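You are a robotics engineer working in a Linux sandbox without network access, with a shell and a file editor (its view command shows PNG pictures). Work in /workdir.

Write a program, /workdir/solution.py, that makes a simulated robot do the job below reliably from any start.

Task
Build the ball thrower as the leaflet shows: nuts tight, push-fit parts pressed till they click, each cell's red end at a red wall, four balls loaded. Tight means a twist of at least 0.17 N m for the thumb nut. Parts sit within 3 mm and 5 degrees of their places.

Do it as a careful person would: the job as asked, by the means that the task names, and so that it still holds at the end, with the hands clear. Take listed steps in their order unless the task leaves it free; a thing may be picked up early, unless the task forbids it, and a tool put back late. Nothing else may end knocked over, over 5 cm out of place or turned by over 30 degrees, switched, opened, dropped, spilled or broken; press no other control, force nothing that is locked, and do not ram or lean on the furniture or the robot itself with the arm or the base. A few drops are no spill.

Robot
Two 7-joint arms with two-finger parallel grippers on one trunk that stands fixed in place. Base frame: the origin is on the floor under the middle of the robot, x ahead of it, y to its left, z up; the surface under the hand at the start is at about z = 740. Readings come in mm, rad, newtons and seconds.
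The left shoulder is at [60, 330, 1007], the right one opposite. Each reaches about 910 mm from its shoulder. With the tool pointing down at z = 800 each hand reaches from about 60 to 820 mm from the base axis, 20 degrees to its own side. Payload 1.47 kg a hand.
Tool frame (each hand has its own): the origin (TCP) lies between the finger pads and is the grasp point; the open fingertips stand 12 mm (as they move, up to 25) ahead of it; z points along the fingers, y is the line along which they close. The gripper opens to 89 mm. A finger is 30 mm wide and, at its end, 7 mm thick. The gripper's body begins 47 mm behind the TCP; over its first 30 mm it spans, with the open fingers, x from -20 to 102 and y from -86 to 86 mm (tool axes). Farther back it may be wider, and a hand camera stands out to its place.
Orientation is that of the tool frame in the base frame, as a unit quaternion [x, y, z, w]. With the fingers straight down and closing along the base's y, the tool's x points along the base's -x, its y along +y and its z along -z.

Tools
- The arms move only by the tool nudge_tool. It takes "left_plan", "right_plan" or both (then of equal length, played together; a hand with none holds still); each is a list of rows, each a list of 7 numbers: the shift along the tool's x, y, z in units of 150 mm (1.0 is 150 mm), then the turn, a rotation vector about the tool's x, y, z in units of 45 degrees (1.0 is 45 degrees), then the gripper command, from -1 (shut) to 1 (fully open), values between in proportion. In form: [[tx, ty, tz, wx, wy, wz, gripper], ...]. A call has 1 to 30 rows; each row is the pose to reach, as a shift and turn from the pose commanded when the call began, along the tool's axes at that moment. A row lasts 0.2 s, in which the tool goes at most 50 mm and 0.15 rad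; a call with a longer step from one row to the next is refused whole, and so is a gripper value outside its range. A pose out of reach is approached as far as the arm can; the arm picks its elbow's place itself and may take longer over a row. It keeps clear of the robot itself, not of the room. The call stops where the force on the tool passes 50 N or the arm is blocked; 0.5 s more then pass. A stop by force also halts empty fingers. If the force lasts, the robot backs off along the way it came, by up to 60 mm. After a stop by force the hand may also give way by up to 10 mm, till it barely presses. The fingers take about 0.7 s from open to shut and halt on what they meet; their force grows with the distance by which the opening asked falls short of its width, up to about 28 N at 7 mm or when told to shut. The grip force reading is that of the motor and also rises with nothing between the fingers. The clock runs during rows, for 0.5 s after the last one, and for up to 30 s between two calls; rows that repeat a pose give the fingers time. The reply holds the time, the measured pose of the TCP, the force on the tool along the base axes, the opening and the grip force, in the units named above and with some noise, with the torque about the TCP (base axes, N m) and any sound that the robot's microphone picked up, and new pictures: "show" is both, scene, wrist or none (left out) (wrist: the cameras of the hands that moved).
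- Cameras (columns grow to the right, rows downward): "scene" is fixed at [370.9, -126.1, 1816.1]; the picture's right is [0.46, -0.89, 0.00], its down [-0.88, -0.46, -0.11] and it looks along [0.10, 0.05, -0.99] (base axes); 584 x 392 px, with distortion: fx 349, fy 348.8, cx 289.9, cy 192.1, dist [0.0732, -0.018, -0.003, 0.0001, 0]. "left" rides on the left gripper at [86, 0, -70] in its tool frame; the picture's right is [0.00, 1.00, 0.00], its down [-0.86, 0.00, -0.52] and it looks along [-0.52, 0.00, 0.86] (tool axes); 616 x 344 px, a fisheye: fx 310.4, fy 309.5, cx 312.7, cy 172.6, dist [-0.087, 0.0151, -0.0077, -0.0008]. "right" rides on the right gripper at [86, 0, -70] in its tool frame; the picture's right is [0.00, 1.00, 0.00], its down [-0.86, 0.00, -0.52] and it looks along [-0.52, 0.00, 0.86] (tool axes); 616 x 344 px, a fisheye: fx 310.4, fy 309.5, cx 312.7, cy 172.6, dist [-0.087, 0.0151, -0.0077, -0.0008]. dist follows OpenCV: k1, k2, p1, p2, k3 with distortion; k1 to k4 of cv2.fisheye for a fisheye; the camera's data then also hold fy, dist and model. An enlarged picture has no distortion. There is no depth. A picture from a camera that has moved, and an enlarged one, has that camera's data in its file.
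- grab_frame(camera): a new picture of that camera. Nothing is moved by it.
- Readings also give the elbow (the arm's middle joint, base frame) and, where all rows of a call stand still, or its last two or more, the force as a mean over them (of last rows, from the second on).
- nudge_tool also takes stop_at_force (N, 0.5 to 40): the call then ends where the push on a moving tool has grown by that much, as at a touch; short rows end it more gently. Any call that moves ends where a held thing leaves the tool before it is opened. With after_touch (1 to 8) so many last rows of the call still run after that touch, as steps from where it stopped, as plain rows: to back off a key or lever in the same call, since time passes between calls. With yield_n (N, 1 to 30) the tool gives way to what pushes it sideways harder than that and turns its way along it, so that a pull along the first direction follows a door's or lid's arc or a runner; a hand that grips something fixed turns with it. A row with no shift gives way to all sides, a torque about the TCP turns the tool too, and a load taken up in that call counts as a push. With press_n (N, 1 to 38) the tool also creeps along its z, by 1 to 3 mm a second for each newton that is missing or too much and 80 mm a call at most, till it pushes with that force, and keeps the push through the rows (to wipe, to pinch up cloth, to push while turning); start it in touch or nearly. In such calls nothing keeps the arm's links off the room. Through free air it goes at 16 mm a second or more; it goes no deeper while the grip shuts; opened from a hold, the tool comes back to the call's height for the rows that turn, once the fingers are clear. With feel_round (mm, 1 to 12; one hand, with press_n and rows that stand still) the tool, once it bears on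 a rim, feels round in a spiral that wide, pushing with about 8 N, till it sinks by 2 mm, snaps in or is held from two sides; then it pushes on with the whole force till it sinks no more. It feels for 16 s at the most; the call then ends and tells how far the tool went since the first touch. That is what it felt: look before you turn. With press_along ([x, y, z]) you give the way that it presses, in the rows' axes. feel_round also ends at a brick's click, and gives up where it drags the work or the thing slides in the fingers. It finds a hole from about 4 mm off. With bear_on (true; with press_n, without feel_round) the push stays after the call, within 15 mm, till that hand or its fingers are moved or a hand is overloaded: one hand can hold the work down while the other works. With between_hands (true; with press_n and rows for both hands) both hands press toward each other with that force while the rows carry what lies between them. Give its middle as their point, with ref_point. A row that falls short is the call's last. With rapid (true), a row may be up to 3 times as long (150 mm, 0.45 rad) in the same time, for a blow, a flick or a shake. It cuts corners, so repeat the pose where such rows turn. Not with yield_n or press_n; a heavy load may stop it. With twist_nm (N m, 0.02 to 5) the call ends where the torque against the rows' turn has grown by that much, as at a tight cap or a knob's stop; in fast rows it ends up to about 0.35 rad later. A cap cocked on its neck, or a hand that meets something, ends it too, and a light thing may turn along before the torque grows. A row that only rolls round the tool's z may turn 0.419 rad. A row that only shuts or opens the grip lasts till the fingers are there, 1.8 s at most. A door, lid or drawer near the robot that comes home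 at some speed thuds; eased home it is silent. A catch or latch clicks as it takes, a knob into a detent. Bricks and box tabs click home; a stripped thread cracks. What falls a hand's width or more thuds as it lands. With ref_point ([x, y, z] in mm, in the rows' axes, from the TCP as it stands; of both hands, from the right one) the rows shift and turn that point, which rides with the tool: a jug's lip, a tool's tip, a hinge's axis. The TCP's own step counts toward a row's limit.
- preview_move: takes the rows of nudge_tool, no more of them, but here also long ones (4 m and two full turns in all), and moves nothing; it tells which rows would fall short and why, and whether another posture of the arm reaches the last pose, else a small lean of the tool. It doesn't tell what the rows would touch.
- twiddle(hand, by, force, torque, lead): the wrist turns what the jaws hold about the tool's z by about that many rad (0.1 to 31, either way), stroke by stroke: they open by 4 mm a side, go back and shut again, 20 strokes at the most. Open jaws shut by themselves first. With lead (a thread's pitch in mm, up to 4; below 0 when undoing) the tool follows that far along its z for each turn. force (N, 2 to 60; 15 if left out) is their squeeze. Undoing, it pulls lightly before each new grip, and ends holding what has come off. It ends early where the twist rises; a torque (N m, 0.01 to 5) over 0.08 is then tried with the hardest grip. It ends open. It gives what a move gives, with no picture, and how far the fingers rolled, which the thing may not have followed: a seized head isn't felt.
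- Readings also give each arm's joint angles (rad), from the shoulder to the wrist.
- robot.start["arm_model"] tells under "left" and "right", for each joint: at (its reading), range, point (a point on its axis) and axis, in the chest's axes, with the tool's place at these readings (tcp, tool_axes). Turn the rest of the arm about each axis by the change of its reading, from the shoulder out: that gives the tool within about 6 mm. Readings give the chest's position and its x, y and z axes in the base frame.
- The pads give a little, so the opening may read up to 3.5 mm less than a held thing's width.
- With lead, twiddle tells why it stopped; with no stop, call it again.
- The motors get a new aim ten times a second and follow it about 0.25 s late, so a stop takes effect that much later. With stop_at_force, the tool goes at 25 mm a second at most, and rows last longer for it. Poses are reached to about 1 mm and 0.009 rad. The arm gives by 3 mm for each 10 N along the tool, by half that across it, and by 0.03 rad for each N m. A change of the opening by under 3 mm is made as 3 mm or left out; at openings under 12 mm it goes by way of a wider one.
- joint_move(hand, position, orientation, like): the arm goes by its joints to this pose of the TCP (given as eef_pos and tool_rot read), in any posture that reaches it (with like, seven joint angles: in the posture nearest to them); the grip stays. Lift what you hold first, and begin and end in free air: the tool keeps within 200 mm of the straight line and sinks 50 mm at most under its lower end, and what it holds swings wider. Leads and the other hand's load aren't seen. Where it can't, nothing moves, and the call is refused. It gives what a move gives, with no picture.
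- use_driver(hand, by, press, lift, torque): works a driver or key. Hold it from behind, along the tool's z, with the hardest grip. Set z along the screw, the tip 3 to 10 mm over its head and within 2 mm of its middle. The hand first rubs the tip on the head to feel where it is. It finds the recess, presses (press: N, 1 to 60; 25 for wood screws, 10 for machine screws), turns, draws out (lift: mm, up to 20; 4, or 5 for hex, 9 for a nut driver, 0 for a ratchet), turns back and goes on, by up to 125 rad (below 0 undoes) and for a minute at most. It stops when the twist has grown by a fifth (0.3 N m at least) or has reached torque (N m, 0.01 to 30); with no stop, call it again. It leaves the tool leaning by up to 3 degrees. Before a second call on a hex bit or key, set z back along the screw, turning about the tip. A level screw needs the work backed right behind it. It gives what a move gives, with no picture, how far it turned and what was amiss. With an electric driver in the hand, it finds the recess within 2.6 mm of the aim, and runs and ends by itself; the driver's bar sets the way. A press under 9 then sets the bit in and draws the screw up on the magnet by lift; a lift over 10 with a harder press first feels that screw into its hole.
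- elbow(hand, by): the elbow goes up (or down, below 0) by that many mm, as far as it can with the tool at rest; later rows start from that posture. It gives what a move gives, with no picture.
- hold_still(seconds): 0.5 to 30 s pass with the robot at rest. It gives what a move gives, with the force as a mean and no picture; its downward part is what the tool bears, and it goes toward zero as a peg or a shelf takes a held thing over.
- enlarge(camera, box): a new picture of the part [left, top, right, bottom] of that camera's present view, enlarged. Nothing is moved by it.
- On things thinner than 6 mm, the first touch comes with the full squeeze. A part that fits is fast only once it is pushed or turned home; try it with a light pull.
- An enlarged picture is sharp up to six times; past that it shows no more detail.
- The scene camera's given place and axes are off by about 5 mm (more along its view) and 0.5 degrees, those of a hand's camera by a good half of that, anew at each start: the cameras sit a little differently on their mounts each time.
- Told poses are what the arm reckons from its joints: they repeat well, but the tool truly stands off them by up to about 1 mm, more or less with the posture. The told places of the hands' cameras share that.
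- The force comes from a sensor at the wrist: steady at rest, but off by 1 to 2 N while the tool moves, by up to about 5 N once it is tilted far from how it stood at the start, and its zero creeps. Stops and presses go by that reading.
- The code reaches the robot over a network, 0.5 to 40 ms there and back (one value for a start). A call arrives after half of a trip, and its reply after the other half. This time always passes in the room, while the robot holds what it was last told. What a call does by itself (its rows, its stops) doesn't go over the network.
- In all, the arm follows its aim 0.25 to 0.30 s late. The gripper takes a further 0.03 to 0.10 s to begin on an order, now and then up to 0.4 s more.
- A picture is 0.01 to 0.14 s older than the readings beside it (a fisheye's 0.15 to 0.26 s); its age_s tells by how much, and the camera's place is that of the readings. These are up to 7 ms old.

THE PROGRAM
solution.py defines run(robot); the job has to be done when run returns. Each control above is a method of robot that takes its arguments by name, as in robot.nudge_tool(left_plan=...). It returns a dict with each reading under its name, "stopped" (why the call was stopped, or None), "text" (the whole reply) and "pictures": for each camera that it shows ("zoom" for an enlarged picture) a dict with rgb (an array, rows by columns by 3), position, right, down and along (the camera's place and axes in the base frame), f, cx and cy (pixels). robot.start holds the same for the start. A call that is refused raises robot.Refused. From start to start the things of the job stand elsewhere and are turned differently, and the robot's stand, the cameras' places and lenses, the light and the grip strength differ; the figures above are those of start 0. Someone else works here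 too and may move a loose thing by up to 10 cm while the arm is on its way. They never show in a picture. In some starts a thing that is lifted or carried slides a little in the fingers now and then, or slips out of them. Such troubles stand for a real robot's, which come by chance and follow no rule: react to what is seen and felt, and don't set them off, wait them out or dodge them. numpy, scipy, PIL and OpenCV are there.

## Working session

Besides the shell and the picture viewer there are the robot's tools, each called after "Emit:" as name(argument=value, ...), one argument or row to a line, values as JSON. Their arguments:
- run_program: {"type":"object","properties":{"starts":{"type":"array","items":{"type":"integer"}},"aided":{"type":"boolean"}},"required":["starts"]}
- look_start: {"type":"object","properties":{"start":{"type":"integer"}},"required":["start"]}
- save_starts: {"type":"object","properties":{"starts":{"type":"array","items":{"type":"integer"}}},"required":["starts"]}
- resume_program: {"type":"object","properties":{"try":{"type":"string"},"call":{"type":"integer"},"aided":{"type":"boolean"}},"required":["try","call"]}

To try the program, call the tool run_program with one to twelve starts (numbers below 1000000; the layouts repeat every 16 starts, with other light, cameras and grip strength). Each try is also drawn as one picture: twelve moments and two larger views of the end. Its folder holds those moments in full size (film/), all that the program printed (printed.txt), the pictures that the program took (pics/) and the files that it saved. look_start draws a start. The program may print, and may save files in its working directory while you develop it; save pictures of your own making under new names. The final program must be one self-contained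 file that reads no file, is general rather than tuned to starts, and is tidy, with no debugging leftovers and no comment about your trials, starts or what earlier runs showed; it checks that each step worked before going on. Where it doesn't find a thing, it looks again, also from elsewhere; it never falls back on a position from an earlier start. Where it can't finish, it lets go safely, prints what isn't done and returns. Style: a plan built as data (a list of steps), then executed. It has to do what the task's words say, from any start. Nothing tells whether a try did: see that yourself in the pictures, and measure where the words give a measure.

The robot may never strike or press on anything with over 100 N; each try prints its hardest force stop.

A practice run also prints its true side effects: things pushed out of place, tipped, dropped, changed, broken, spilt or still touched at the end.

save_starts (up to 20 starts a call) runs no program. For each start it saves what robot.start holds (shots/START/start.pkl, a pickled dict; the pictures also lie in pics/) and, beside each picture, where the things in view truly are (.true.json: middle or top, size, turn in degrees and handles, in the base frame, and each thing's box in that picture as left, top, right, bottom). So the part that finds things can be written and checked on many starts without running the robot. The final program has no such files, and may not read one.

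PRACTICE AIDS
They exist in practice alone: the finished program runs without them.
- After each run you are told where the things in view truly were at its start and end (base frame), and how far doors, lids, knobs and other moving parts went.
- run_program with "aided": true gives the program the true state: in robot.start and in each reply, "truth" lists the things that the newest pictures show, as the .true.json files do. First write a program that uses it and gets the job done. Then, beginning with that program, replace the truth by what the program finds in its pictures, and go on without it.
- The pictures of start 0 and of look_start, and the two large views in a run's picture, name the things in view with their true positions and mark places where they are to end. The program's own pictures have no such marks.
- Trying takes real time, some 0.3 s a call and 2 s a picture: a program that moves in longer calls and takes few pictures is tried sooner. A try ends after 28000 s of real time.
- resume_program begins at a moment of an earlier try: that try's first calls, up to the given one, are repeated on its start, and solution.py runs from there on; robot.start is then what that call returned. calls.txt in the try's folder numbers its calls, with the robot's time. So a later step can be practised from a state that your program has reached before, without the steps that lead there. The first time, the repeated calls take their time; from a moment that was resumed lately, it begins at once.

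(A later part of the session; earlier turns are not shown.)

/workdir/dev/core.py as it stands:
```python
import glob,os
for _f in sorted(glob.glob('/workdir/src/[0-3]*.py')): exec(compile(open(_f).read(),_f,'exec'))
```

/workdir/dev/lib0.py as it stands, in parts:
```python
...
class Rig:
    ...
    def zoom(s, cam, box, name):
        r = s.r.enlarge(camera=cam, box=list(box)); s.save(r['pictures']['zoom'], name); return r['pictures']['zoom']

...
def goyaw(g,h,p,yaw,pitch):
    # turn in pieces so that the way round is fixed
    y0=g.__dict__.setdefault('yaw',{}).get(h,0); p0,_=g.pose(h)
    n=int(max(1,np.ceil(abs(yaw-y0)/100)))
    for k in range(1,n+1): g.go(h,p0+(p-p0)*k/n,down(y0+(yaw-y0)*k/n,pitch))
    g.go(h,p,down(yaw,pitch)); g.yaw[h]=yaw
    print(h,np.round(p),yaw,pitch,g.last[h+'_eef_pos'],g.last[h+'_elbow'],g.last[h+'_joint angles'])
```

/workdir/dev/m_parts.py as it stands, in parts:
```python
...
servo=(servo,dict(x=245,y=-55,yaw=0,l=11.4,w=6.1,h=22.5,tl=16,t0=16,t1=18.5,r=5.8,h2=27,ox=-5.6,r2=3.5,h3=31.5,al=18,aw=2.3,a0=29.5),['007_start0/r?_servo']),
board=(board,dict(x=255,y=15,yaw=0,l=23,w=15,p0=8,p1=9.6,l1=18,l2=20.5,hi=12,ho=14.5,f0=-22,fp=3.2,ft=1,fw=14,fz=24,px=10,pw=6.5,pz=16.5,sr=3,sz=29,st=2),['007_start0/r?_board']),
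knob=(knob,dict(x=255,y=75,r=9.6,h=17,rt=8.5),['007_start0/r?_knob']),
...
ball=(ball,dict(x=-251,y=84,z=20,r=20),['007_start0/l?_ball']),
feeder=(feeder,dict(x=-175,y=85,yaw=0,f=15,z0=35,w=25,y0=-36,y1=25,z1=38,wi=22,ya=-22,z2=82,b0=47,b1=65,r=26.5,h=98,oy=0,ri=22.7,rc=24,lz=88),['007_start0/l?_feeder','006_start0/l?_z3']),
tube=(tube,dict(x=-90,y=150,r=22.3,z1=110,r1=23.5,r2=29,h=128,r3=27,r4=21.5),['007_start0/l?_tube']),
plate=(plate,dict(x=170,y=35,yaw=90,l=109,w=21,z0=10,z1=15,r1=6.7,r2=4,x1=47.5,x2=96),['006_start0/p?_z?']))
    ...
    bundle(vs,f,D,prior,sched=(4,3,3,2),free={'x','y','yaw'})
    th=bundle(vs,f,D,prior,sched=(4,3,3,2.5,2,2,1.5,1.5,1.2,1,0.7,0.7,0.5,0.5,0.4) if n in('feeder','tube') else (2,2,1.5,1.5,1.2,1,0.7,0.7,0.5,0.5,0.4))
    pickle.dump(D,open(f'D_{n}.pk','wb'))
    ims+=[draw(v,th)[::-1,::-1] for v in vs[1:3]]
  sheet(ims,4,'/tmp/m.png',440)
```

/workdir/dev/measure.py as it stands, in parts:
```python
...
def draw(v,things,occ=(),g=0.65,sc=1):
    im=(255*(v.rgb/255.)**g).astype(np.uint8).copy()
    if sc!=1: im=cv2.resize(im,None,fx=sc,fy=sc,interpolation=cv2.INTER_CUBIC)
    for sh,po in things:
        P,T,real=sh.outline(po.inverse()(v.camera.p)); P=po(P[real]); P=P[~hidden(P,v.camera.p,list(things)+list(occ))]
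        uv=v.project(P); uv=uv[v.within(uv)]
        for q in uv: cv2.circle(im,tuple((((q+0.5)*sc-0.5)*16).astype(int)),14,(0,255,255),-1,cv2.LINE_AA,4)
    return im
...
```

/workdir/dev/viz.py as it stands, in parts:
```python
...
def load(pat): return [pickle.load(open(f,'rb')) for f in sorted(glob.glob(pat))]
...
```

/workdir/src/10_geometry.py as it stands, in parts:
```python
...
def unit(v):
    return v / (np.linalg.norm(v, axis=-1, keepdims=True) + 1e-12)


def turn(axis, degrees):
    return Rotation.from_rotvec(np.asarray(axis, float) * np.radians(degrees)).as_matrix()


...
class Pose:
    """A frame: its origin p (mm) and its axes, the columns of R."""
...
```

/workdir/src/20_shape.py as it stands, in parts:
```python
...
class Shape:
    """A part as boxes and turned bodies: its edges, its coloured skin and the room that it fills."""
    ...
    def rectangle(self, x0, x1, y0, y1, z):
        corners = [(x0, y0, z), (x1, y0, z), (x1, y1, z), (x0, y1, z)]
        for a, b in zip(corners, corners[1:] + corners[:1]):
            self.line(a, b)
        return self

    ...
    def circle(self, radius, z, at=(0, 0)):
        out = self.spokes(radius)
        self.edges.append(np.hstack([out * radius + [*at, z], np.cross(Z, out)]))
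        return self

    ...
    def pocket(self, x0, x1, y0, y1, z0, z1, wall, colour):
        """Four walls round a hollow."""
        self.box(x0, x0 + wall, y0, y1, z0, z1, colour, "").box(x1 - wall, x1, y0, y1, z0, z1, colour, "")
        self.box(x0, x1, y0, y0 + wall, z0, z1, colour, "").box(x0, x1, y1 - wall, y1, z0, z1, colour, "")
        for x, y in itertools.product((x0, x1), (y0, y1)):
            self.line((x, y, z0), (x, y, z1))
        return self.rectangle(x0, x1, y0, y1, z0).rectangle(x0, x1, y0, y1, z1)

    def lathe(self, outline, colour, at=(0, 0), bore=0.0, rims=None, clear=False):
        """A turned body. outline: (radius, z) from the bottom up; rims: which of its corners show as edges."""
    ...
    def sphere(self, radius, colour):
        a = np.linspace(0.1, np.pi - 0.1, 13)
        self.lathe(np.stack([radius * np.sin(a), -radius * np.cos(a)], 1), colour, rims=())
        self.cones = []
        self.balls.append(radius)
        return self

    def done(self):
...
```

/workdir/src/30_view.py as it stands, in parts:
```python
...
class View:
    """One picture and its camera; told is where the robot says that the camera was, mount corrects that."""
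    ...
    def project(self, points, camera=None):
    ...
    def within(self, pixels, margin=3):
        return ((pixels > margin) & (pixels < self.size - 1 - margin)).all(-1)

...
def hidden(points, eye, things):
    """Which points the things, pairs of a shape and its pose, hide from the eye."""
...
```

View /tmp/m.png

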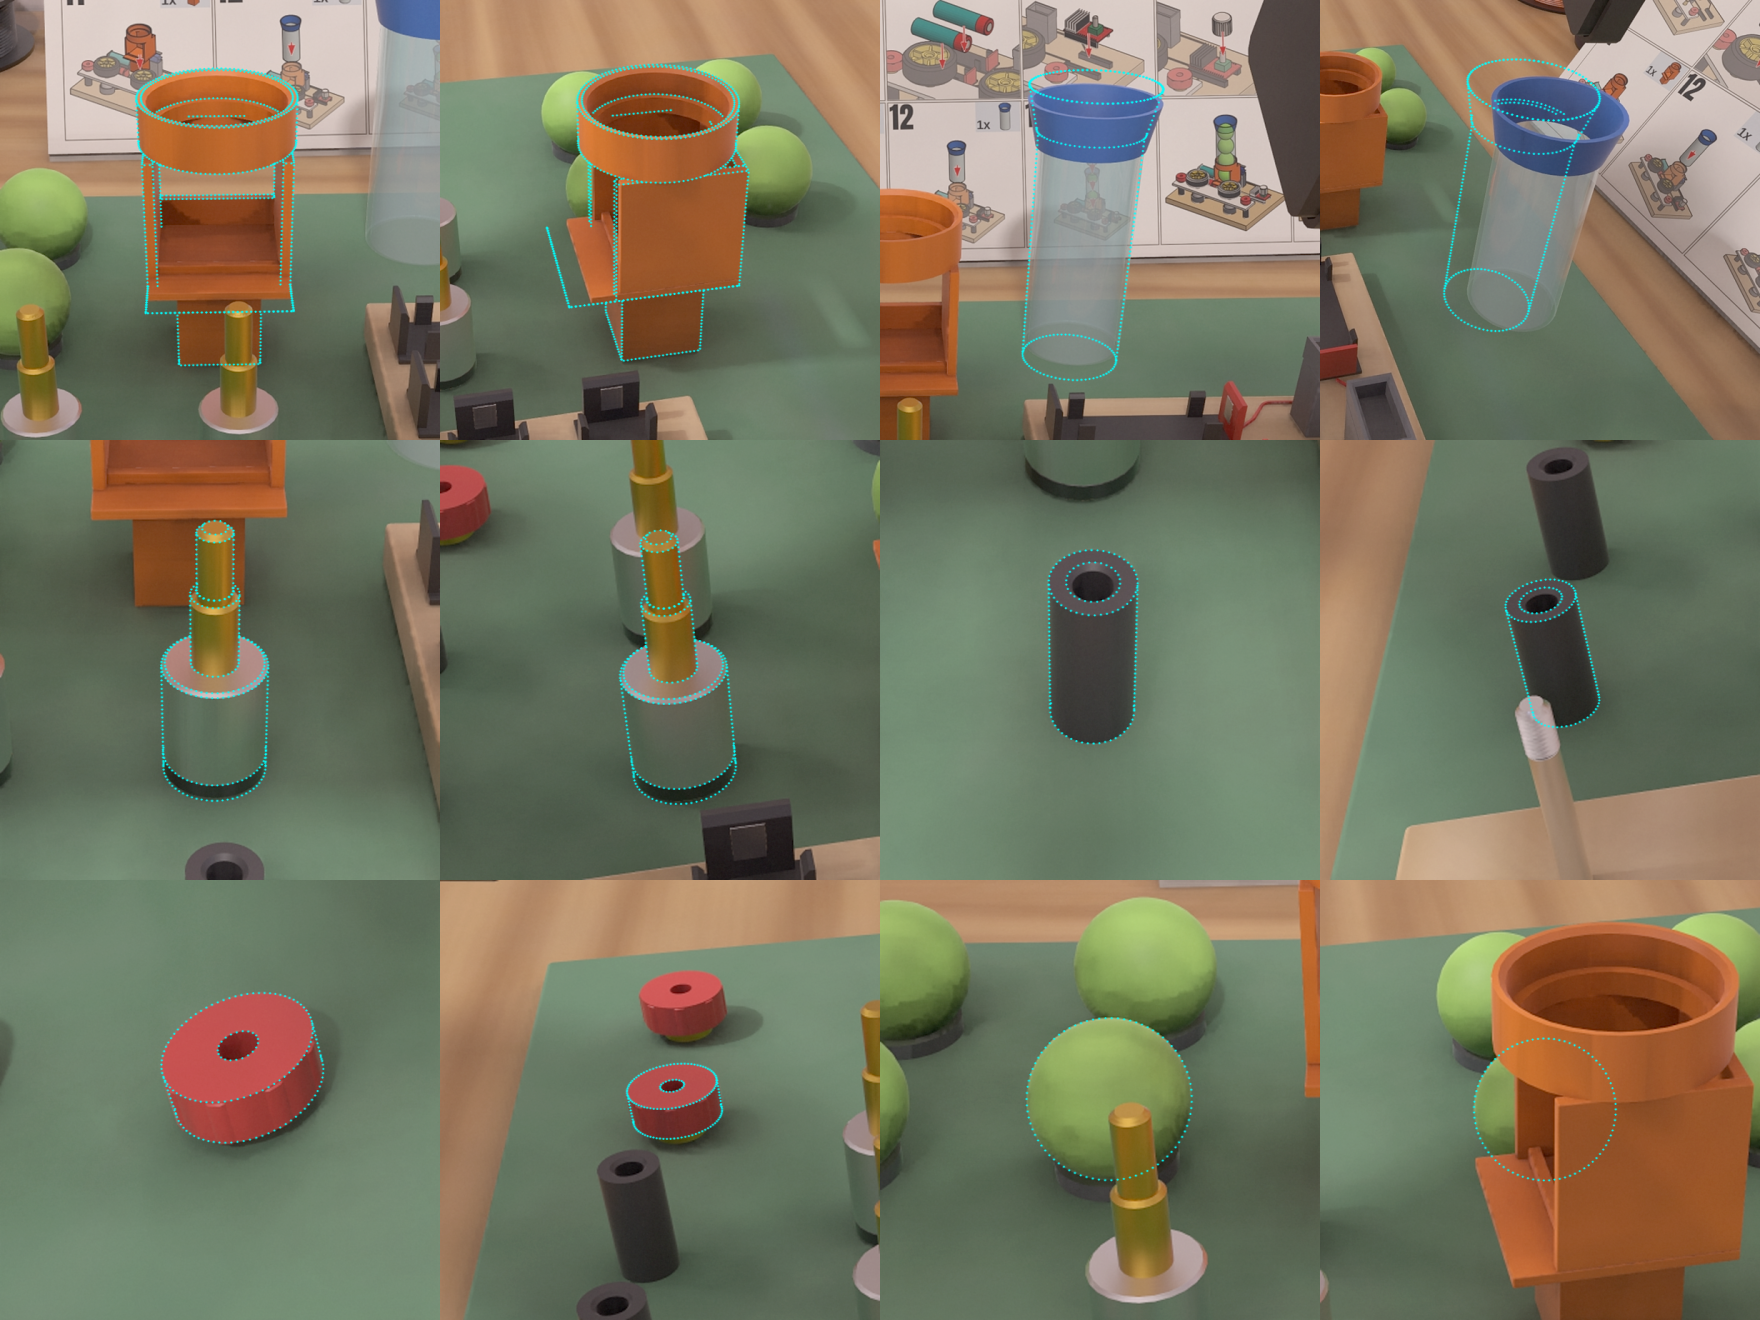

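```bash
cd /workdir/dev; python3 - <<'EOF'
s=open('m_parts.py').read()
s=s.replace("z0=35,w=25,y0=-36,y1=25,z1=38,wi=22,ya=-22,z2=82,b0=47,b1=65,r=26.5,h=98,oy=0,ri=22.7,rc=24,lz=88","z0=35.8,w=24.6,y0=-29,y1=24.6,z1=39,wi=21.5,ya=-17.5,z2=82,b0=49.5,b1=63,r=26.6,h=98,oy=0,ri=23.4,rc=24.3,lz=88")
s=s.replace("x=-90,y=150,r=22.3,z1=110,r1=23.5,r2=29,h=128,r3=27,r4=21.5","x=-90,y=163,r=23,z1=97,r1=23.5,r2=29,h=116,r3=27,r4=21.5")
s=s.replace("l1=18,l2=20.5,hi=12","l1=19,l2=21.5,hi=12").replace("p0=8,p1=9.6","p0=8,p1=9.5").replace("sz=29,st=2","sz=30.5,st=2")
s=s.replace("if n in('feeder','tube')","if n in('tube',)")
s=s.replace("ims+=[draw(v,th)[::-1,::-1] for v in vs[1:3]]","ims+=[draw(v,th)[::-1,::-1] for v in vs[1:5]]")
open('m_parts.py','w').write(s)
EOF
python3 m_parts.py feeder tube board | grep -v '^x=[-0-9.]*, y=[-0-9.]*\(, yaw=[-0-9.(±)]*\)\?$'
```

```text
== feeder 10
rms 0.2890733094457463 w 0.5342683347376656
rms 0.049336335062902414 w 0.6014707681387262
x=-175.37, y=84.49, yaw=-0.05, f=14.84, z0=35.86, w=24.68, y0=-27.72, y1=24.54, z1=38.32, wi=21.32, ya=-17.68, z2=82.11, b0=49.47, b1=63.08, r=26.64, h=97.95, oy=0.04, ri=23.63, rc=25.11, lz=88.03
== tube 5
rms 0.43392752222880354 w 0.1918140951562138
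rms 0.040292608858901395 w 0.6612156924152781
x=-86.42, y=163.91, r=23.30, z1=98.06, r1=24.15, r2=28.62, h=117.83, r3=28.62, r4=20.91(±0.7)
== board 5
rms 0.3284844188014669 w 0.4855980534730359
rms 0.05797702335495361 w 0.4887591545934359
x=255.12, y=15.35, yaw=-0.01, l=23.11, w=15.13, p0=8.82, p1=8.82, l1=19.10, l2=21.54, hi=11.80, ho=14.51, f0=-22.16, fp=3.21, ft=1.37, fw=14.08, fz=23.61, px=10.00, pw=6.45, pz=17.70, sr=3.01, sz=30.35, st=2.01
```

View /tmp/m.png

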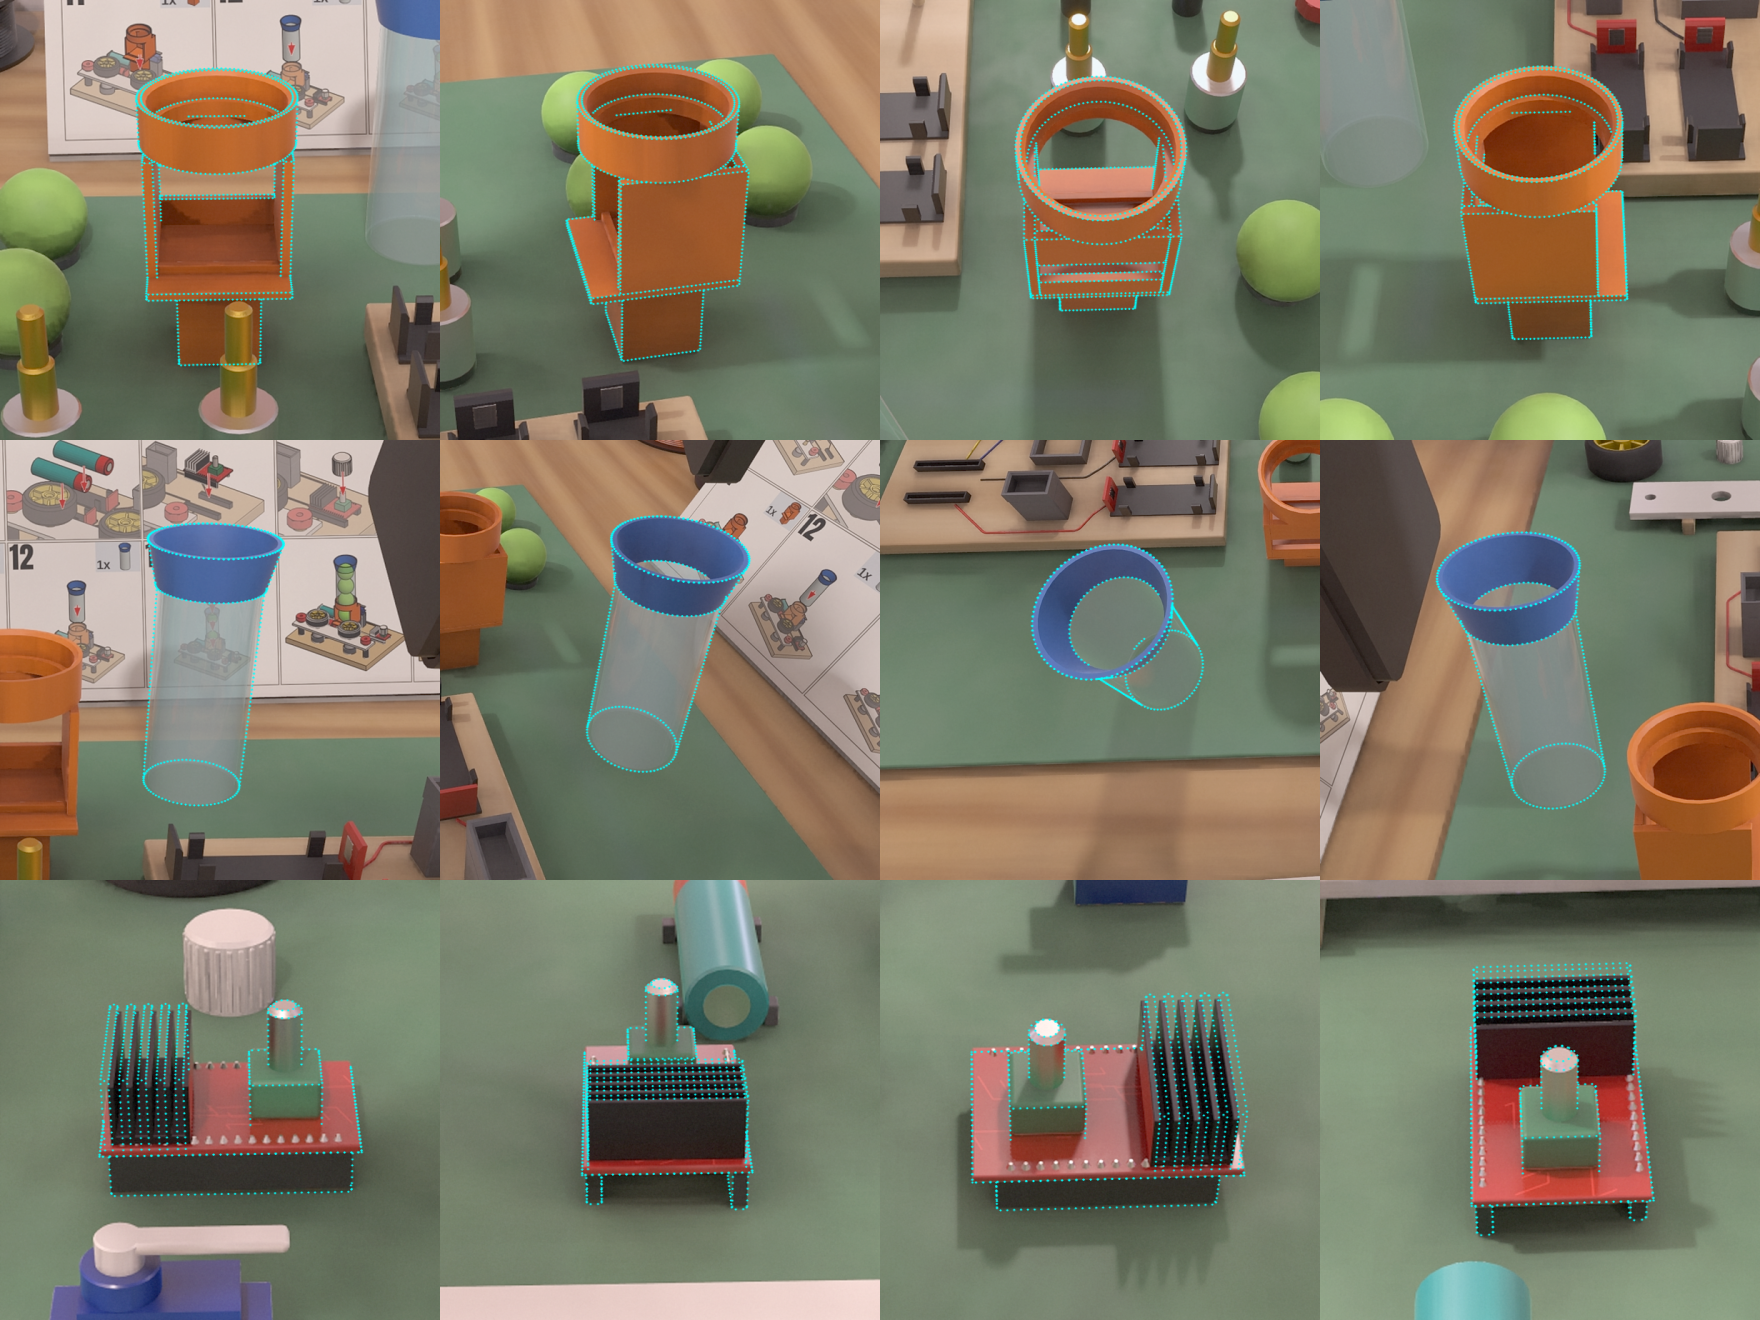

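```bash
cd /workdir; cat > src/25_parts.py <<'EOF'
# ---------------------------------------------------------------- the kit's shapes (mm)
# Each has its origin under its middle. The base's x runs along the clamp plate, its y to the back.

ANY, WOOD, GREY, DARK, WHITE, RED, ORANGE, YELLOW, LIME, TEAL, BLUE, MAT = range(12)
DECK = 18.0


def base_shape():
    s = Shape(2.5).box(-119.3, 119.3, -84.5, 84.5, 3, DECK, WOOD, "t")
    for side in (-1, 1):
        cup = (side * 47.5, -50)
        s.lathe([(16, DECK), (16, 29.2)], GREY, cup, bore=12.6).circle(13.7, 29.2, cup).circle(12.6, DECK, cup)
        s.lathe([(2.9, DECK), (2.9, 63.9), (2, 65.1)], ANY, (side * 96, -50), rims=(2,))
    s.pocket(-18.45, 18.45, -12.45, 24.45, DECK, 26.55, 3.2, GREY).rectangle(-15.25, 15.25, -9.25, 21.25, DECK)
    s.pocket(-14.25, 14.25, 52.5, 70.55, DECK, 51.5, 2.5, GREY).rectangle(-12.7, 12.7, 54, 69, 51.5)
    s.box(57.3, 98.7, 48.2, 54.2, DECK, 23.85, DARK).box(54.85, 101.15, 21.8, 27.8, DECK, 23.85, DARK)
    for y in (16, 56):
        s.box(-114, -42, y - 12, y + 12, DECK, 19.55, DARK, "tb")
        s.box(-114.1, -111.2, y - 9, y + 9, 19.55, 36.8, DARK, "ts").box(-44.7, -41.9, y - 9, y + 9, 19.55, 36.8, RED, "ts")
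        for x, (a, b) in itertools.product((-102, -54), ((-12, -9.6), (9.6, 12))):
            s.box(x - 3, x + 3, y + a, y + b, 19.55, 30.8, DARK, "ts")
    return s.done()


def motor_shape():
    s = Shape(1.5).lathe([(12, 0), (12, 4.6)], DARK).lathe([(12, 4.6), (12, 29.9), (11.2, 30.6)], ANY, rims=(1, 2))
    s.lathe([(5.45, 30.6), (5.45, 49), (4.2, 50)], YELLOW, rims=(0, 1))
    return s.lathe([(4, 50), (4, 65.2), (2.8, 66.3)], YELLOW, rims=(1, 2)).done()


def spacer_shape():
    return Shape(1.2).lathe([(7.4, 0), (7.4, 30.9)], DARK, bore=3.3).circle(4.5, 30.9).circle(4.5, 0).done()


def plate_shape():
    s = Shape(2.5).box(-109, 109, -21, 21, 0.3, 4.7, WHITE)
    for side, z in itertools.product((-1, 1), (0.3, 4.7)):
        s.circle(6.8, z, (side * 47.5, 0)).circle(3.8, z, (side * 96, 0))
    return s.done()


def nut_shape():
    s = Shape(1.2).lathe([(7.5, 0), (7.5, 4.4)], ANY, bore=3.2, rims=(0,))
    return s.lathe([(12.35, 4.4), (12.35, 14.4)], RED, bore=3.2).circle(3.3, 14.4).done()


def wheel_shape():
    s = Shape(2).lathe([(25.8, 0), (28, 2.7), (28, 18.9), (25.8, 21.6)], DARK, bore=20.8, rims=(1, 2, 3))
    s.lathe([(20.8, 0), (20.8, 21.6)], YELLOW, bore=4.2)
    return s.circle(19.35, 21.6).circle(8, 21.8).circle(5.45, 21.8).done()


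def cell_shape():
    """Its z runs along it, from its middle to the red end."""
    s = Shape(1.5).lathe([(9.15, -32.1), (9.15, 21)], TEAL).lathe([(9.15, 21), (9.15, 31.55)], RED, rims=(1,))
    return s.circle(5.05, -32.3).done()


def board_shape():
    s = Shape(1.5).box(-23, 23, -15, 15, 8.2, 9.6, RED)
    s.box(-19.1, 19.1, 11.8, 14.5, 0, 8.2, DARK, "sb").box(-21.55, 21.55, -14.5, -11.8, 0, 8.2, DARK, "sb")
    s.box(-22, -8, -14, 14, 9.6, 21.6, DARK).box(3.55, 16.45, -6.45, 6.45, 9.6, 17.6, ANY)
    return s.lathe([(3, 17.6), (3, 29.4), (2, 30.4)], ANY, (10, 0), rims=(1, 2)).done()


def knob_shape():
    return Shape(1.2).lathe([(9.55, 0), (9.55, 15.9), (8.4, 17)], WHITE).done()


def servo_shape():
    s = Shape(1.2).box(-11.5, 11.5, -6, 6, 0, 22, BLUE)
    s.box(-16, -11.5, -6, 6, 16, 17.8, BLUE).box(11.5, 16, -6, 6, 16, 17.8, BLUE)
    s.lathe([(5.8, 22), (5.8, 26.2)], BLUE, (-5.5, 0)).lathe([(3.5, 26.2), (3.5, 30.7)], WHITE, (-5.5, 0))
    return s.box(-2.5, 18.5, -2.5, 2.5, 29.2, 30.6, WHITE, "t").done()


def feeder_shape():
    s = Shape(2.5).box(-14.9, 14.9, -14.9, 14.9, 0, 35.9, ORANGE, "sb").box(-24.7, 24.7, -27.7, 24.55, 35.9, 38.4, ORANGE)
    s.box(-24.7, -21.3, -17.7, 24.55, 38.4, 82.1, ORANGE, "ts").box(21.3, 24.7, -17.7, 24.55, 38.4, 82.1, ORANGE, "ts")
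    s.box(-21.3, 21.3, 21.5, 24.55, 38.4, 49.5, ORANGE, "t").box(-21.3, 21.3, 21.5, 24.55, 63.1, 82.1, ORANGE, "tb")
    s.lathe([(26.65, 82.1), (26.65, 88)], ORANGE, bore=21, rims=(0,))
    return s.lathe([(26.65, 88), (26.65, 98)], ORANGE, bore=23.6, rims=(1,)).circle(25.1, 98).circle(23.6, 88).done()


def tube_shape():
    s = Shape(2.5).lathe([(23.3, 0), (23.3, 98)], ANY, bore=21.3, rims=(0,), clear=True)
    return s.lathe([(24.15, 98), (28.6, 117.9)], BLUE, bore=21.3).circle(21.2, 98).done()


def ball_shape():
    """Its origin is its middle."""
    return Shape(2).sphere(19.85, LIME).done()


def finger_reach(opening):
    """How far the fingertips stand ahead of the TCP at that opening."""
    return np.sqrt(55 ** 2 - (opening / 2 - 8.9) ** 2) - 30


def hand_shape(opening, whole=True):
    """The gripper in the tool frame: its pads, and if whole also the links, the body and the camera."""
    s, tip, half = Shape(3 if whole else 1.2), finger_reach(opening), opening / 2
    knee = 86 - 0.36 * (89 - opening)
    for side in (-1, 1):
        def piece(width, y0, y1, z0, z1, edges=""):
            s.box(-width, width, *sorted((side * y0, side * y1)), z0, z1, DARK, edges)

        piece(15, half, half + 7, tip - 37, tip, "st")
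        piece(8, half + 7, half + 13.5, tip - 37, tip - 8)
        piece(13, half + 3, half + 18, tip - 60, tip - 37)
        if whole:
            piece(10, half + 18, half + 27, tip - 70, tip - 47)
            piece(10, half + 27, half + 37, tip - 75, tip - 55)
            piece(8, 40, knee, tip - 90, tip - 62)
    if whole:
        s.step = 6
        s.box(-21, 31, -51, 51, -80, -45, WHITE, "").box(-55, 38, -51, 51, -160, -78, WHITE, "")
        s.box(73, 111, -16, 16, -100, -61, DARK, "").box(38, 80, -7, 7, -125, -88, DARK, "")
    return s.done()


EOF
cd dev; cat > colours.py <<'EOF'
from measure import *
SH={n:globals()[n+'_shape']() for n in 'base motor spacer plate nut wheel cell board knob servo feeder tube ball'.split()}
LAY=[('base',0,0,0,0),('plate',170,35.5,10,90),('motor',-170,5.5,0,0),('motor',-230,5.5,0,0),('spacer',-170,-59,0,0),('spacer',-225,-59,0,0),('nut',-289,-54,0,0),('nut',-349,-54,0,0),
('wheel',245,155.5,0,0),('wheel',335,155.5,0,0),('cell',330,0.4,9.2,0),('cell',330,-54.6,9.2,0),('board',255,15.3,0,0),('knob',255,77.3,0,0),('servo',245,-54.6,0,0),('feeder',-175.3,84.5,0,0),('tube',-86.4,164,0,0)]+[('ball',x,y,20,0) for x in(-250,-320) for y in (85,155)]
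def truth(i):
    T={}
    for c in ['scene','left','right']:
        for t in json.load(open(f'/workdir/shots/{i%16}/pics/000_{c}.true.json'))['things']: T.setdefault(t['name'],set()).add(tuple(t['centre']))
    b=np.array(list(T['thrower base'])[0]); b[2]=748
    w=np.mean(list(T['flywheel']),0); n=np.mean(list(T['thumb nut']),0); d=w-n
    yaw=np.degrees(np.arctan2(d[1],d[0])-np.arctan2(155.5+54,290+319))
    O=Pose(b,turn(Z,yaw))
    return [(n,O*Pose((x,y,z),turn(Z,a)@(turn(Y,90) if n=='cell' else np.eye(3)))) for n,x,y,z,a in LAY]
NAMES='ANY WOOD GREY DARK WHITE RED ORANGE YELLOW LIME TEAL BLUE MAT'.split()
if __name__=='__main__':
  np.set_printoptions(precision=2,suppress=True,linewidth=200)
  allc={}
  for i in range(16):
    d=pickle.load(open(f'/workdir/shots/{i}/start.pkl','rb')); tr=truth(i); th=[(SH[n],p) for n,p in tr]
    for c in ('left','right'):
        v=View(d['pictures'][c]); row={}
        tool=Pose(d[c+'_eef_pos'],Rotation.from_quat(d[c+'_tool_rot']).as_matrix())
        for (n,p) in tr:
            s=SH[n]; k=np.arange(0,len(s.points),max(1,len(s.points)//1500)); P=p(s.points[k]); N=s.normals[k]@p.R.T
            ok=(N*unit(v.camera.p-P)).sum(1)>0.5; uv=v.project(P); ok&=v.within(uv)&(np.linalg.norm(uv-v.centre,axis=1)<230)
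            if not ok.any(): continue
            ok[ok]=~hidden(P[ok],v.camera.p,th+[(hand_shape(88.8,False),tool)])
            for col in set(s.colours[k][ok])-{0}:
                m=ok&(s.colours[k]==col)
                if m.sum()>30: q=uv[m].round().astype(int); row[(NAMES[col],n)]=np.median(v.rgb[q[:,1],q[:,0]],0)
        uv=v.project(tr[0][1](np.array([[x,y,0] for x in range(-300,300,20) for y in (-100,110,120,190)]))); q=uv[v.within(uv)].round().astype(int)
        mat=np.median(v.rgb[q[:,1],q[:,0]],0); row['MAT','']=mat
        if i%4==0: print(i,c,'mat',mat,'white',row.get(('WHITE','plate')),'wood',row.get(('WOOD','base')))
        for k,x in row.items(): allc.setdefault(k,[]).append(np.r_[x,x/mat])
  for k,x in sorted(allc.items()):
    x=np.array(x); L=np.log((x[:,:3]+8)/(x[:,:3]/x[:,3:]+8)); f=np.c_[L[:,0]-L[:,1],L[:,2]-L[:,1],np.log((x[:,:3].max(1)+8)/((x[:,:3]/x[:,3:]).max(1)+8))]
    print(k,len(x),'rgb',np.median(x[:,:3],0),'rel',f.mean(0),'sd',f.std(0))
EOF
python3 colours.py
```

```text
0 left mat [55. 68. 50.] white [155. 137. 133.] wood [126.  92.  68.]
0 right mat [62.  70.5 51. ] white [173. 143. 136.] wood [141.  96.  69.]
4 left mat [56.  59.  43.5] white [163. 139. 135.] wood [117.  81.  58.]
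4 right mat [63.  71.5 51.5] white [185. 158. 152.] wood [130.5  90.5  66. ]
8 left mat [59.  65.  47.5] white [181. 154. 151.] wood [150. 106.  77.]
8 right mat [56. 63. 44.] white [173. 143. 137.] wood [149. 101.  72.]
12 left mat [57. 58. 44.] white None wood None
12 right mat [68.5 83.5 63. ] white [181. 151. 148.] wood [144.  99.  72.]
('BLUE', 'servo') 23 rgb [32. 33. 53.] rel [ 0.04  0.68 -0.1 ] sd [0.1  0.27 0.15]
('BLUE', 'tube') 19 rgb [37.  52.5 92. ] rel [-0.1   0.75  0.23] sd [0.14 0.14 0.22]
('DARK', 'base') 29 rgb [34.  26.5 25. ] rel [ 0.35  0.23 -0.55] sd [0.06 0.04 0.12]
('DARK', 'board') 24 rgb [25.  15.5 13.5] rel [ 0.46  0.2  -0.91] sd [0.09 0.07 0.25]
('DARK', 'motor') 17 rgb [36. 43. 34.] rel [-0.08  0.01 -0.41] sd [0.07 0.05 0.15]
('DARK', 'spacer') 29 rgb [27. 28. 27.] rel [ 0.12  0.17 -0.65] sd [0.09 0.06 0.32]
('DARK', 'wheel') 29 rgb [23. 18. 14.] rel [ 0.27  0.12 -0.9 ] sd [0.06 0.08 0.17]
('GREY', 'base') 24 rgb [46. 35. 35.] rel [ 0.33  0.24 -0.33] sd [0.05 0.04 0.11]
('LIME', 'ball') 25 rgb [77. 99. 44.] rel [-0.07 -0.45  0.36] sd [0.09 0.14 0.21]
('MAT', '') 32 rgb [57.5 66.5 48.5] rel [0. 0. 0.] sd [0. 0. 0.]
('ORANGE', 'feeder') 29 rgb [94. 37. 11.] rel [ 0.93 -0.63  0.34] sd [0.09 0.08 0.15]
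('RED', 'board') 24 rgb [59.   29.25 25.5 ] rel [ 0.67  0.18 -0.17] sd [0.19 0.07 0.2 ]
('RED', 'cell') 17 rgb [122.5  49.   43. ] rel [0.89 0.16 0.5 ] sd [0.23 0.05 0.15]
('RED', 'nut') 21 rgb [141.  42.  39.] rel [1.21 0.21 0.67] sd [0.13 0.03 0.1 ]
('TEAL', 'cell') 18 rgb [41.5 88.5 87.5] rel [-0.56  0.27  0.28] sd [0.08 0.02 0.17]
('WHITE', 'knob') 26 rgb [103.   93.   87.5] rel [0.24 0.21 0.42] sd [0.05 0.02 0.18]
('WHITE', 'plate') 29 rgb [168. 139. 135.] rel [0.28 0.24 0.84] sd [0.03 0.01 0.08]
('WHITE', 'servo') 19 rgb [129.  111.  108.5] rel [0.19 0.25 0.43] sd [0.08 0.08 0.36]
('WOOD', 'base') 31 rgb [130.5  92.   68. ] rel [ 0.45 -0.02  0.61] sd [0.04 0.03 0.14]
('YELLOW', 'motor') 29 rgb [68.  56.  27.5] rel [ 0.29 -0.35  0.04] sd [0.13 0.2  0.12]
('YELLOW', 'wheel') 28 rgb [77. 51. 12.] rel [ 0.45 -0.81  0.11] sd [0.04 0.22 0.23]
```

```bash
cd /workdir; cat dev/lib0.py > solution.py; cat >> solution.py <<'EOF'
import time
def run(robot):
    g = Rig(robot); t=time.time()
    np.set_printoptions(precision=2,suppress=True)
    goyaw(g,'right',np.array([500,-47,900.]),-90,0)
    k=0
    def rep(tag,r,pic=True):
        nonlocal k
        print(tag,r['time_s'],r['right_eef_pos'],r['right_tool_rot'],r['right_wrist_force'],r['right_joint angles'])
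        if pic: g.zoom('right',[170,0,450,280],f't{k:02d}_z'); k+=1
    for i in range(2): rep('hold',robot.hold_still(seconds=0.5))
    for i in range(3): rep('zero',robot.nudge_tool(right_plan=[[0,0,0,0,0,0,1]]))
    for d in (0.3,0.3,0.3,0.3,-0.3,-0.3,-0.3,-0.3,1,-1,5,-5,30,-30):
        rep(f'x{d}',robot.nudge_tool(right_plan=[[d/150,0,0,0,0,0,1]]*2))
    for d in (0.3,0.3,0.3,0.3,-0.3,-0.3,-0.3,-0.3,1,-1,5,-5,30,-30):
        rep(f'y{d}',robot.nudge_tool(right_plan=[[0,d/150,0,0,0,0,1]]*2))
    for d in (5,5,5,-15):
        rep(f'z{d}',robot.nudge_tool(right_plan=[[0,0,d/150,0,0,0,1]]*2,stop_at_force=5))
    t=time.time()
    for i in range(3): robot.hold_still(seconds=10)
    print('real 30 s hold',time.time()-t)
EOF
```

```text
(no output)
```

Emit:
run_program(
  starts=[0],
  aided=true,
)

```text
start 0: the program ran to its end; ended at 80 s after 79 calls; force stops 0; side effects: none; picture: runs/008_start0/film.png
truly, at the start (base frame, mm): thrower base middle [514.0, -47.0, 781.0], turned -88.0 degrees; clamp plate middle [554.0, -216.0, 760.0], turned 2.0 degrees; motor middle [514.0, 123.0, 781.0], turned -88.0 degrees; spacer middle [449.0, 121.0, 764.0], turned -88.0 degrees; motor middle [512.0, 183.0, 781.0], turned -88.0 degrees; spacer middle [447.0, 176.0, 764.0], turned -88.0 degrees; practice ball middle [589.0, 276.0, 768.0], turned -88.0 degrees; practice ball middle [591.0, 206.0, 768.0], turned -88.0 degrees; practice ball middle [659.0, 278.0, 768.0], turned -88.0 degrees; practice ball middle [661.0, 208.0, 768.0], turned -88.0 degrees; thumb nut middle [450.0, 242.0, 755.0], turned -88.0 degrees; flywheel middle [676.0, -287.0, 759.0], turned -88.0 degrees; lithium cell middle [469.0, -378.0, 757.0], turned -88.0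 degrees; thumb nut middle [449.0, 302.0, 755.0], turned -88.0 degrees; flywheel middle [679.0, -377.0, 759.0], turned -88.0 degrees; lithium cell middle [524.0, -377.0, 757.0], turned -88.0 degrees
truly, at the end (base frame, mm): thrower base middle [514.0, -47.0, 781.0], turned -88.0 degrees; clamp plate middle [554.0, -216.0, 760.0], turned 2.0 degrees; motor middle [514.0, 123.0, 781.0], turned -88.0 degrees; spacer middle [449.0, 121.0, 764.0], turned -88.0 degrees; motor middle [512.0, 183.0, 781.0], turned -88.0 degrees; spacer middle [447.0, 176.0, 764.0], turned -88.0 degrees; practice ball middle [589.0, 276.0, 768.0], turned -88.0 degrees; practice ball middle [591.0, 206.0, 768.0], turned -88.0 degrees; practice ball middle [659.0, 278.0, 768.0], turned -88.0 degrees; practice ball middle [661.0, 208.0, 768.0], turned -88.0 degrees; thumb nut middle [450.0, 242.0, 755.0], turned -88.0 degrees; flywheel middle [676.0, -287.0, 759.0], turned -88.0 degrees; lithium cell middle [469.0, -378.0, 757.0], turned -88.0 degrees; thumb nut middle [449.0, 302.0, 755.0], turned -88.0 degrees; flywheel middle [679.0, -377.0, 759.0], turned -88.0 degrees; lithium cell middle [524.0, -377.0, 757.0], turned -88.0 degrees
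708, -0.002, -0.004] [0.1, -0.2, 0.1] [1.351, 0.365, -0.864, 1.918, 0.333, 1.014, -1.236]
y0.3 27.4 [499.3, -46.8, 900.0] [0.707, 0.708, -0.003, -0.004] [0.1, -0.2, 0.0] [1.351, 0.365, -0.864, 1.918, 0.332, 1.014, -1.234]
y0.3 28.6 [499.4, -46.8, 900.0] [0.707, 0.708, -0.003, -0.004] [0.1, -0.2, 0.0] [1.351, 0.365, -0.864, 1.918, 0.332, 1.014, -1.234]
y0.3 29.8 [500.8, -47.1, 899.9] [0.707, 0.708, -0.003, -0.004] [-0.1, -0.2, 0.0] [1.347, 0.368, -0.862, 1.913, 0.335, 1.016, -1.237]
y0.3 31.0 [500.8, -47.1, 900.0] [0.707, 0.708, -0.003, -0.004] [-0.2, -0.2, -0.1] [1.347, 0.368, -0.864, 1.913, 0.335, 1.016, -1.237]
y-0.3 32.2 [500.8, -47.1, 900.0] [0.707, 0.708, -0.003, -0.004] [-0.2, -0.2, -0.1] [1.347, 0.368, -0.864, 1.913, 0.335, 1.016, -1.237]
y-0.3 33.3 [500.8, -47.1, 900.0] [0.707, 0.708, -0.003, -0.004] [-0.2, -0.3, 0.0] [1.347, 0.368, -0.864, 1.913, 0.335, 1.016, -1.237]
y-0.3 34.5 [499.6, -46.7, 900.0] [0.707, 0.708, -0.003, -0.004] [-0.1, -0.3, 0.1] [1.351, 0.363, -0.864, 1.918, 0.332, 1.014, -1.234]
y-0.3 35.7 [499.6, -46.7, 900.0] [0.707, 0.708, -0.003, -0.004] [-0.2, -0.4, 0.0] [1.351, 0.365, -0.864, 1.918, 0.332, 1.014, -1.234]
y1 36.9 [500.9, -47.1, 899.9] [0.707, 0.708, -0.003, -0.004] [-0.2, 0.0, 0.1] [1.346, 0.368, -0.862, 1.913, 0.333, 1.016, -1.237]
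y-1 38.1 [499.7, -46.6, 899.9] [0.707, 0.708, -0.003, -0.004] [-0.1, 0.1, 0.0] [1.349, 0.363, -0.862, 1.918, 0.332, 1.014, -1.232]
y5 39.3 [504.3, -46.5, 899.9] [0.707, 0.708, -0.003, -0.004] [-0.1, -0.1, 0.1] [1.333, 0.379, -0.855, 1.899, 0.34, 1.021, -1.243]
y-5 40.5 [499.5, -46.7, 900.1] [0.707, 0.708, -0.003, -0.004] [-0.2, -0.1, 0.0] [1.347, 0.361, -0.86, 1.918, 0.33, 1.012, -1.232]
y30 41.6 [530.1, -46.8, 899.9] [0.707, 0.708, -0.003, -0.004] [-0.2, 0.1, 0.3] [1.246, 0.454, -0.819, 1.799, 0.382, 1.059, -1.288]
y-30 42.8 [499.3, -47.2, 900.5] [0.707, 0.708, -0.003, -0.004] [-0.1, -0.2, 0.0] [1.333, 0.354, -0.841, 1.92, 0.318, 1.011, -1.223]
z5 44.0 [499.6, -47.0, 895.2] [0.707, 0.708, -0.003, -0.004] [-0.1, -0.2, 0.3] [1.326, 0.363, -0.836, 1.925, 0.325, 1.0, -1.229]
z5 45.2 [499.5, -47.0, 890.1] [0.707, 0.707, -0.003, -0.004] [-0.4, -0.2, 0.0] [1.351, 0.384, -0.866, 1.929, 0.354, 0.993, -1.248]
z5 46.4 [499.8, -46.7, 885.3] [0.707, 0.708, -0.003, -0.004] [-0.3, -0.4, 0.2] [1.346, 0.391, -0.857, 1.934, 0.361, 0.983, -1.253]
z-15 47.9 [499.8, -47.2, 899.9] [0.707, 0.708, -0.003, -0.004] [-0.1, -0.2, -0.1] [1.353, 0.365, -0.867, 1.918, 0.333, 1.014, -1.236]
real 30 s hold 24.42482328414917
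```

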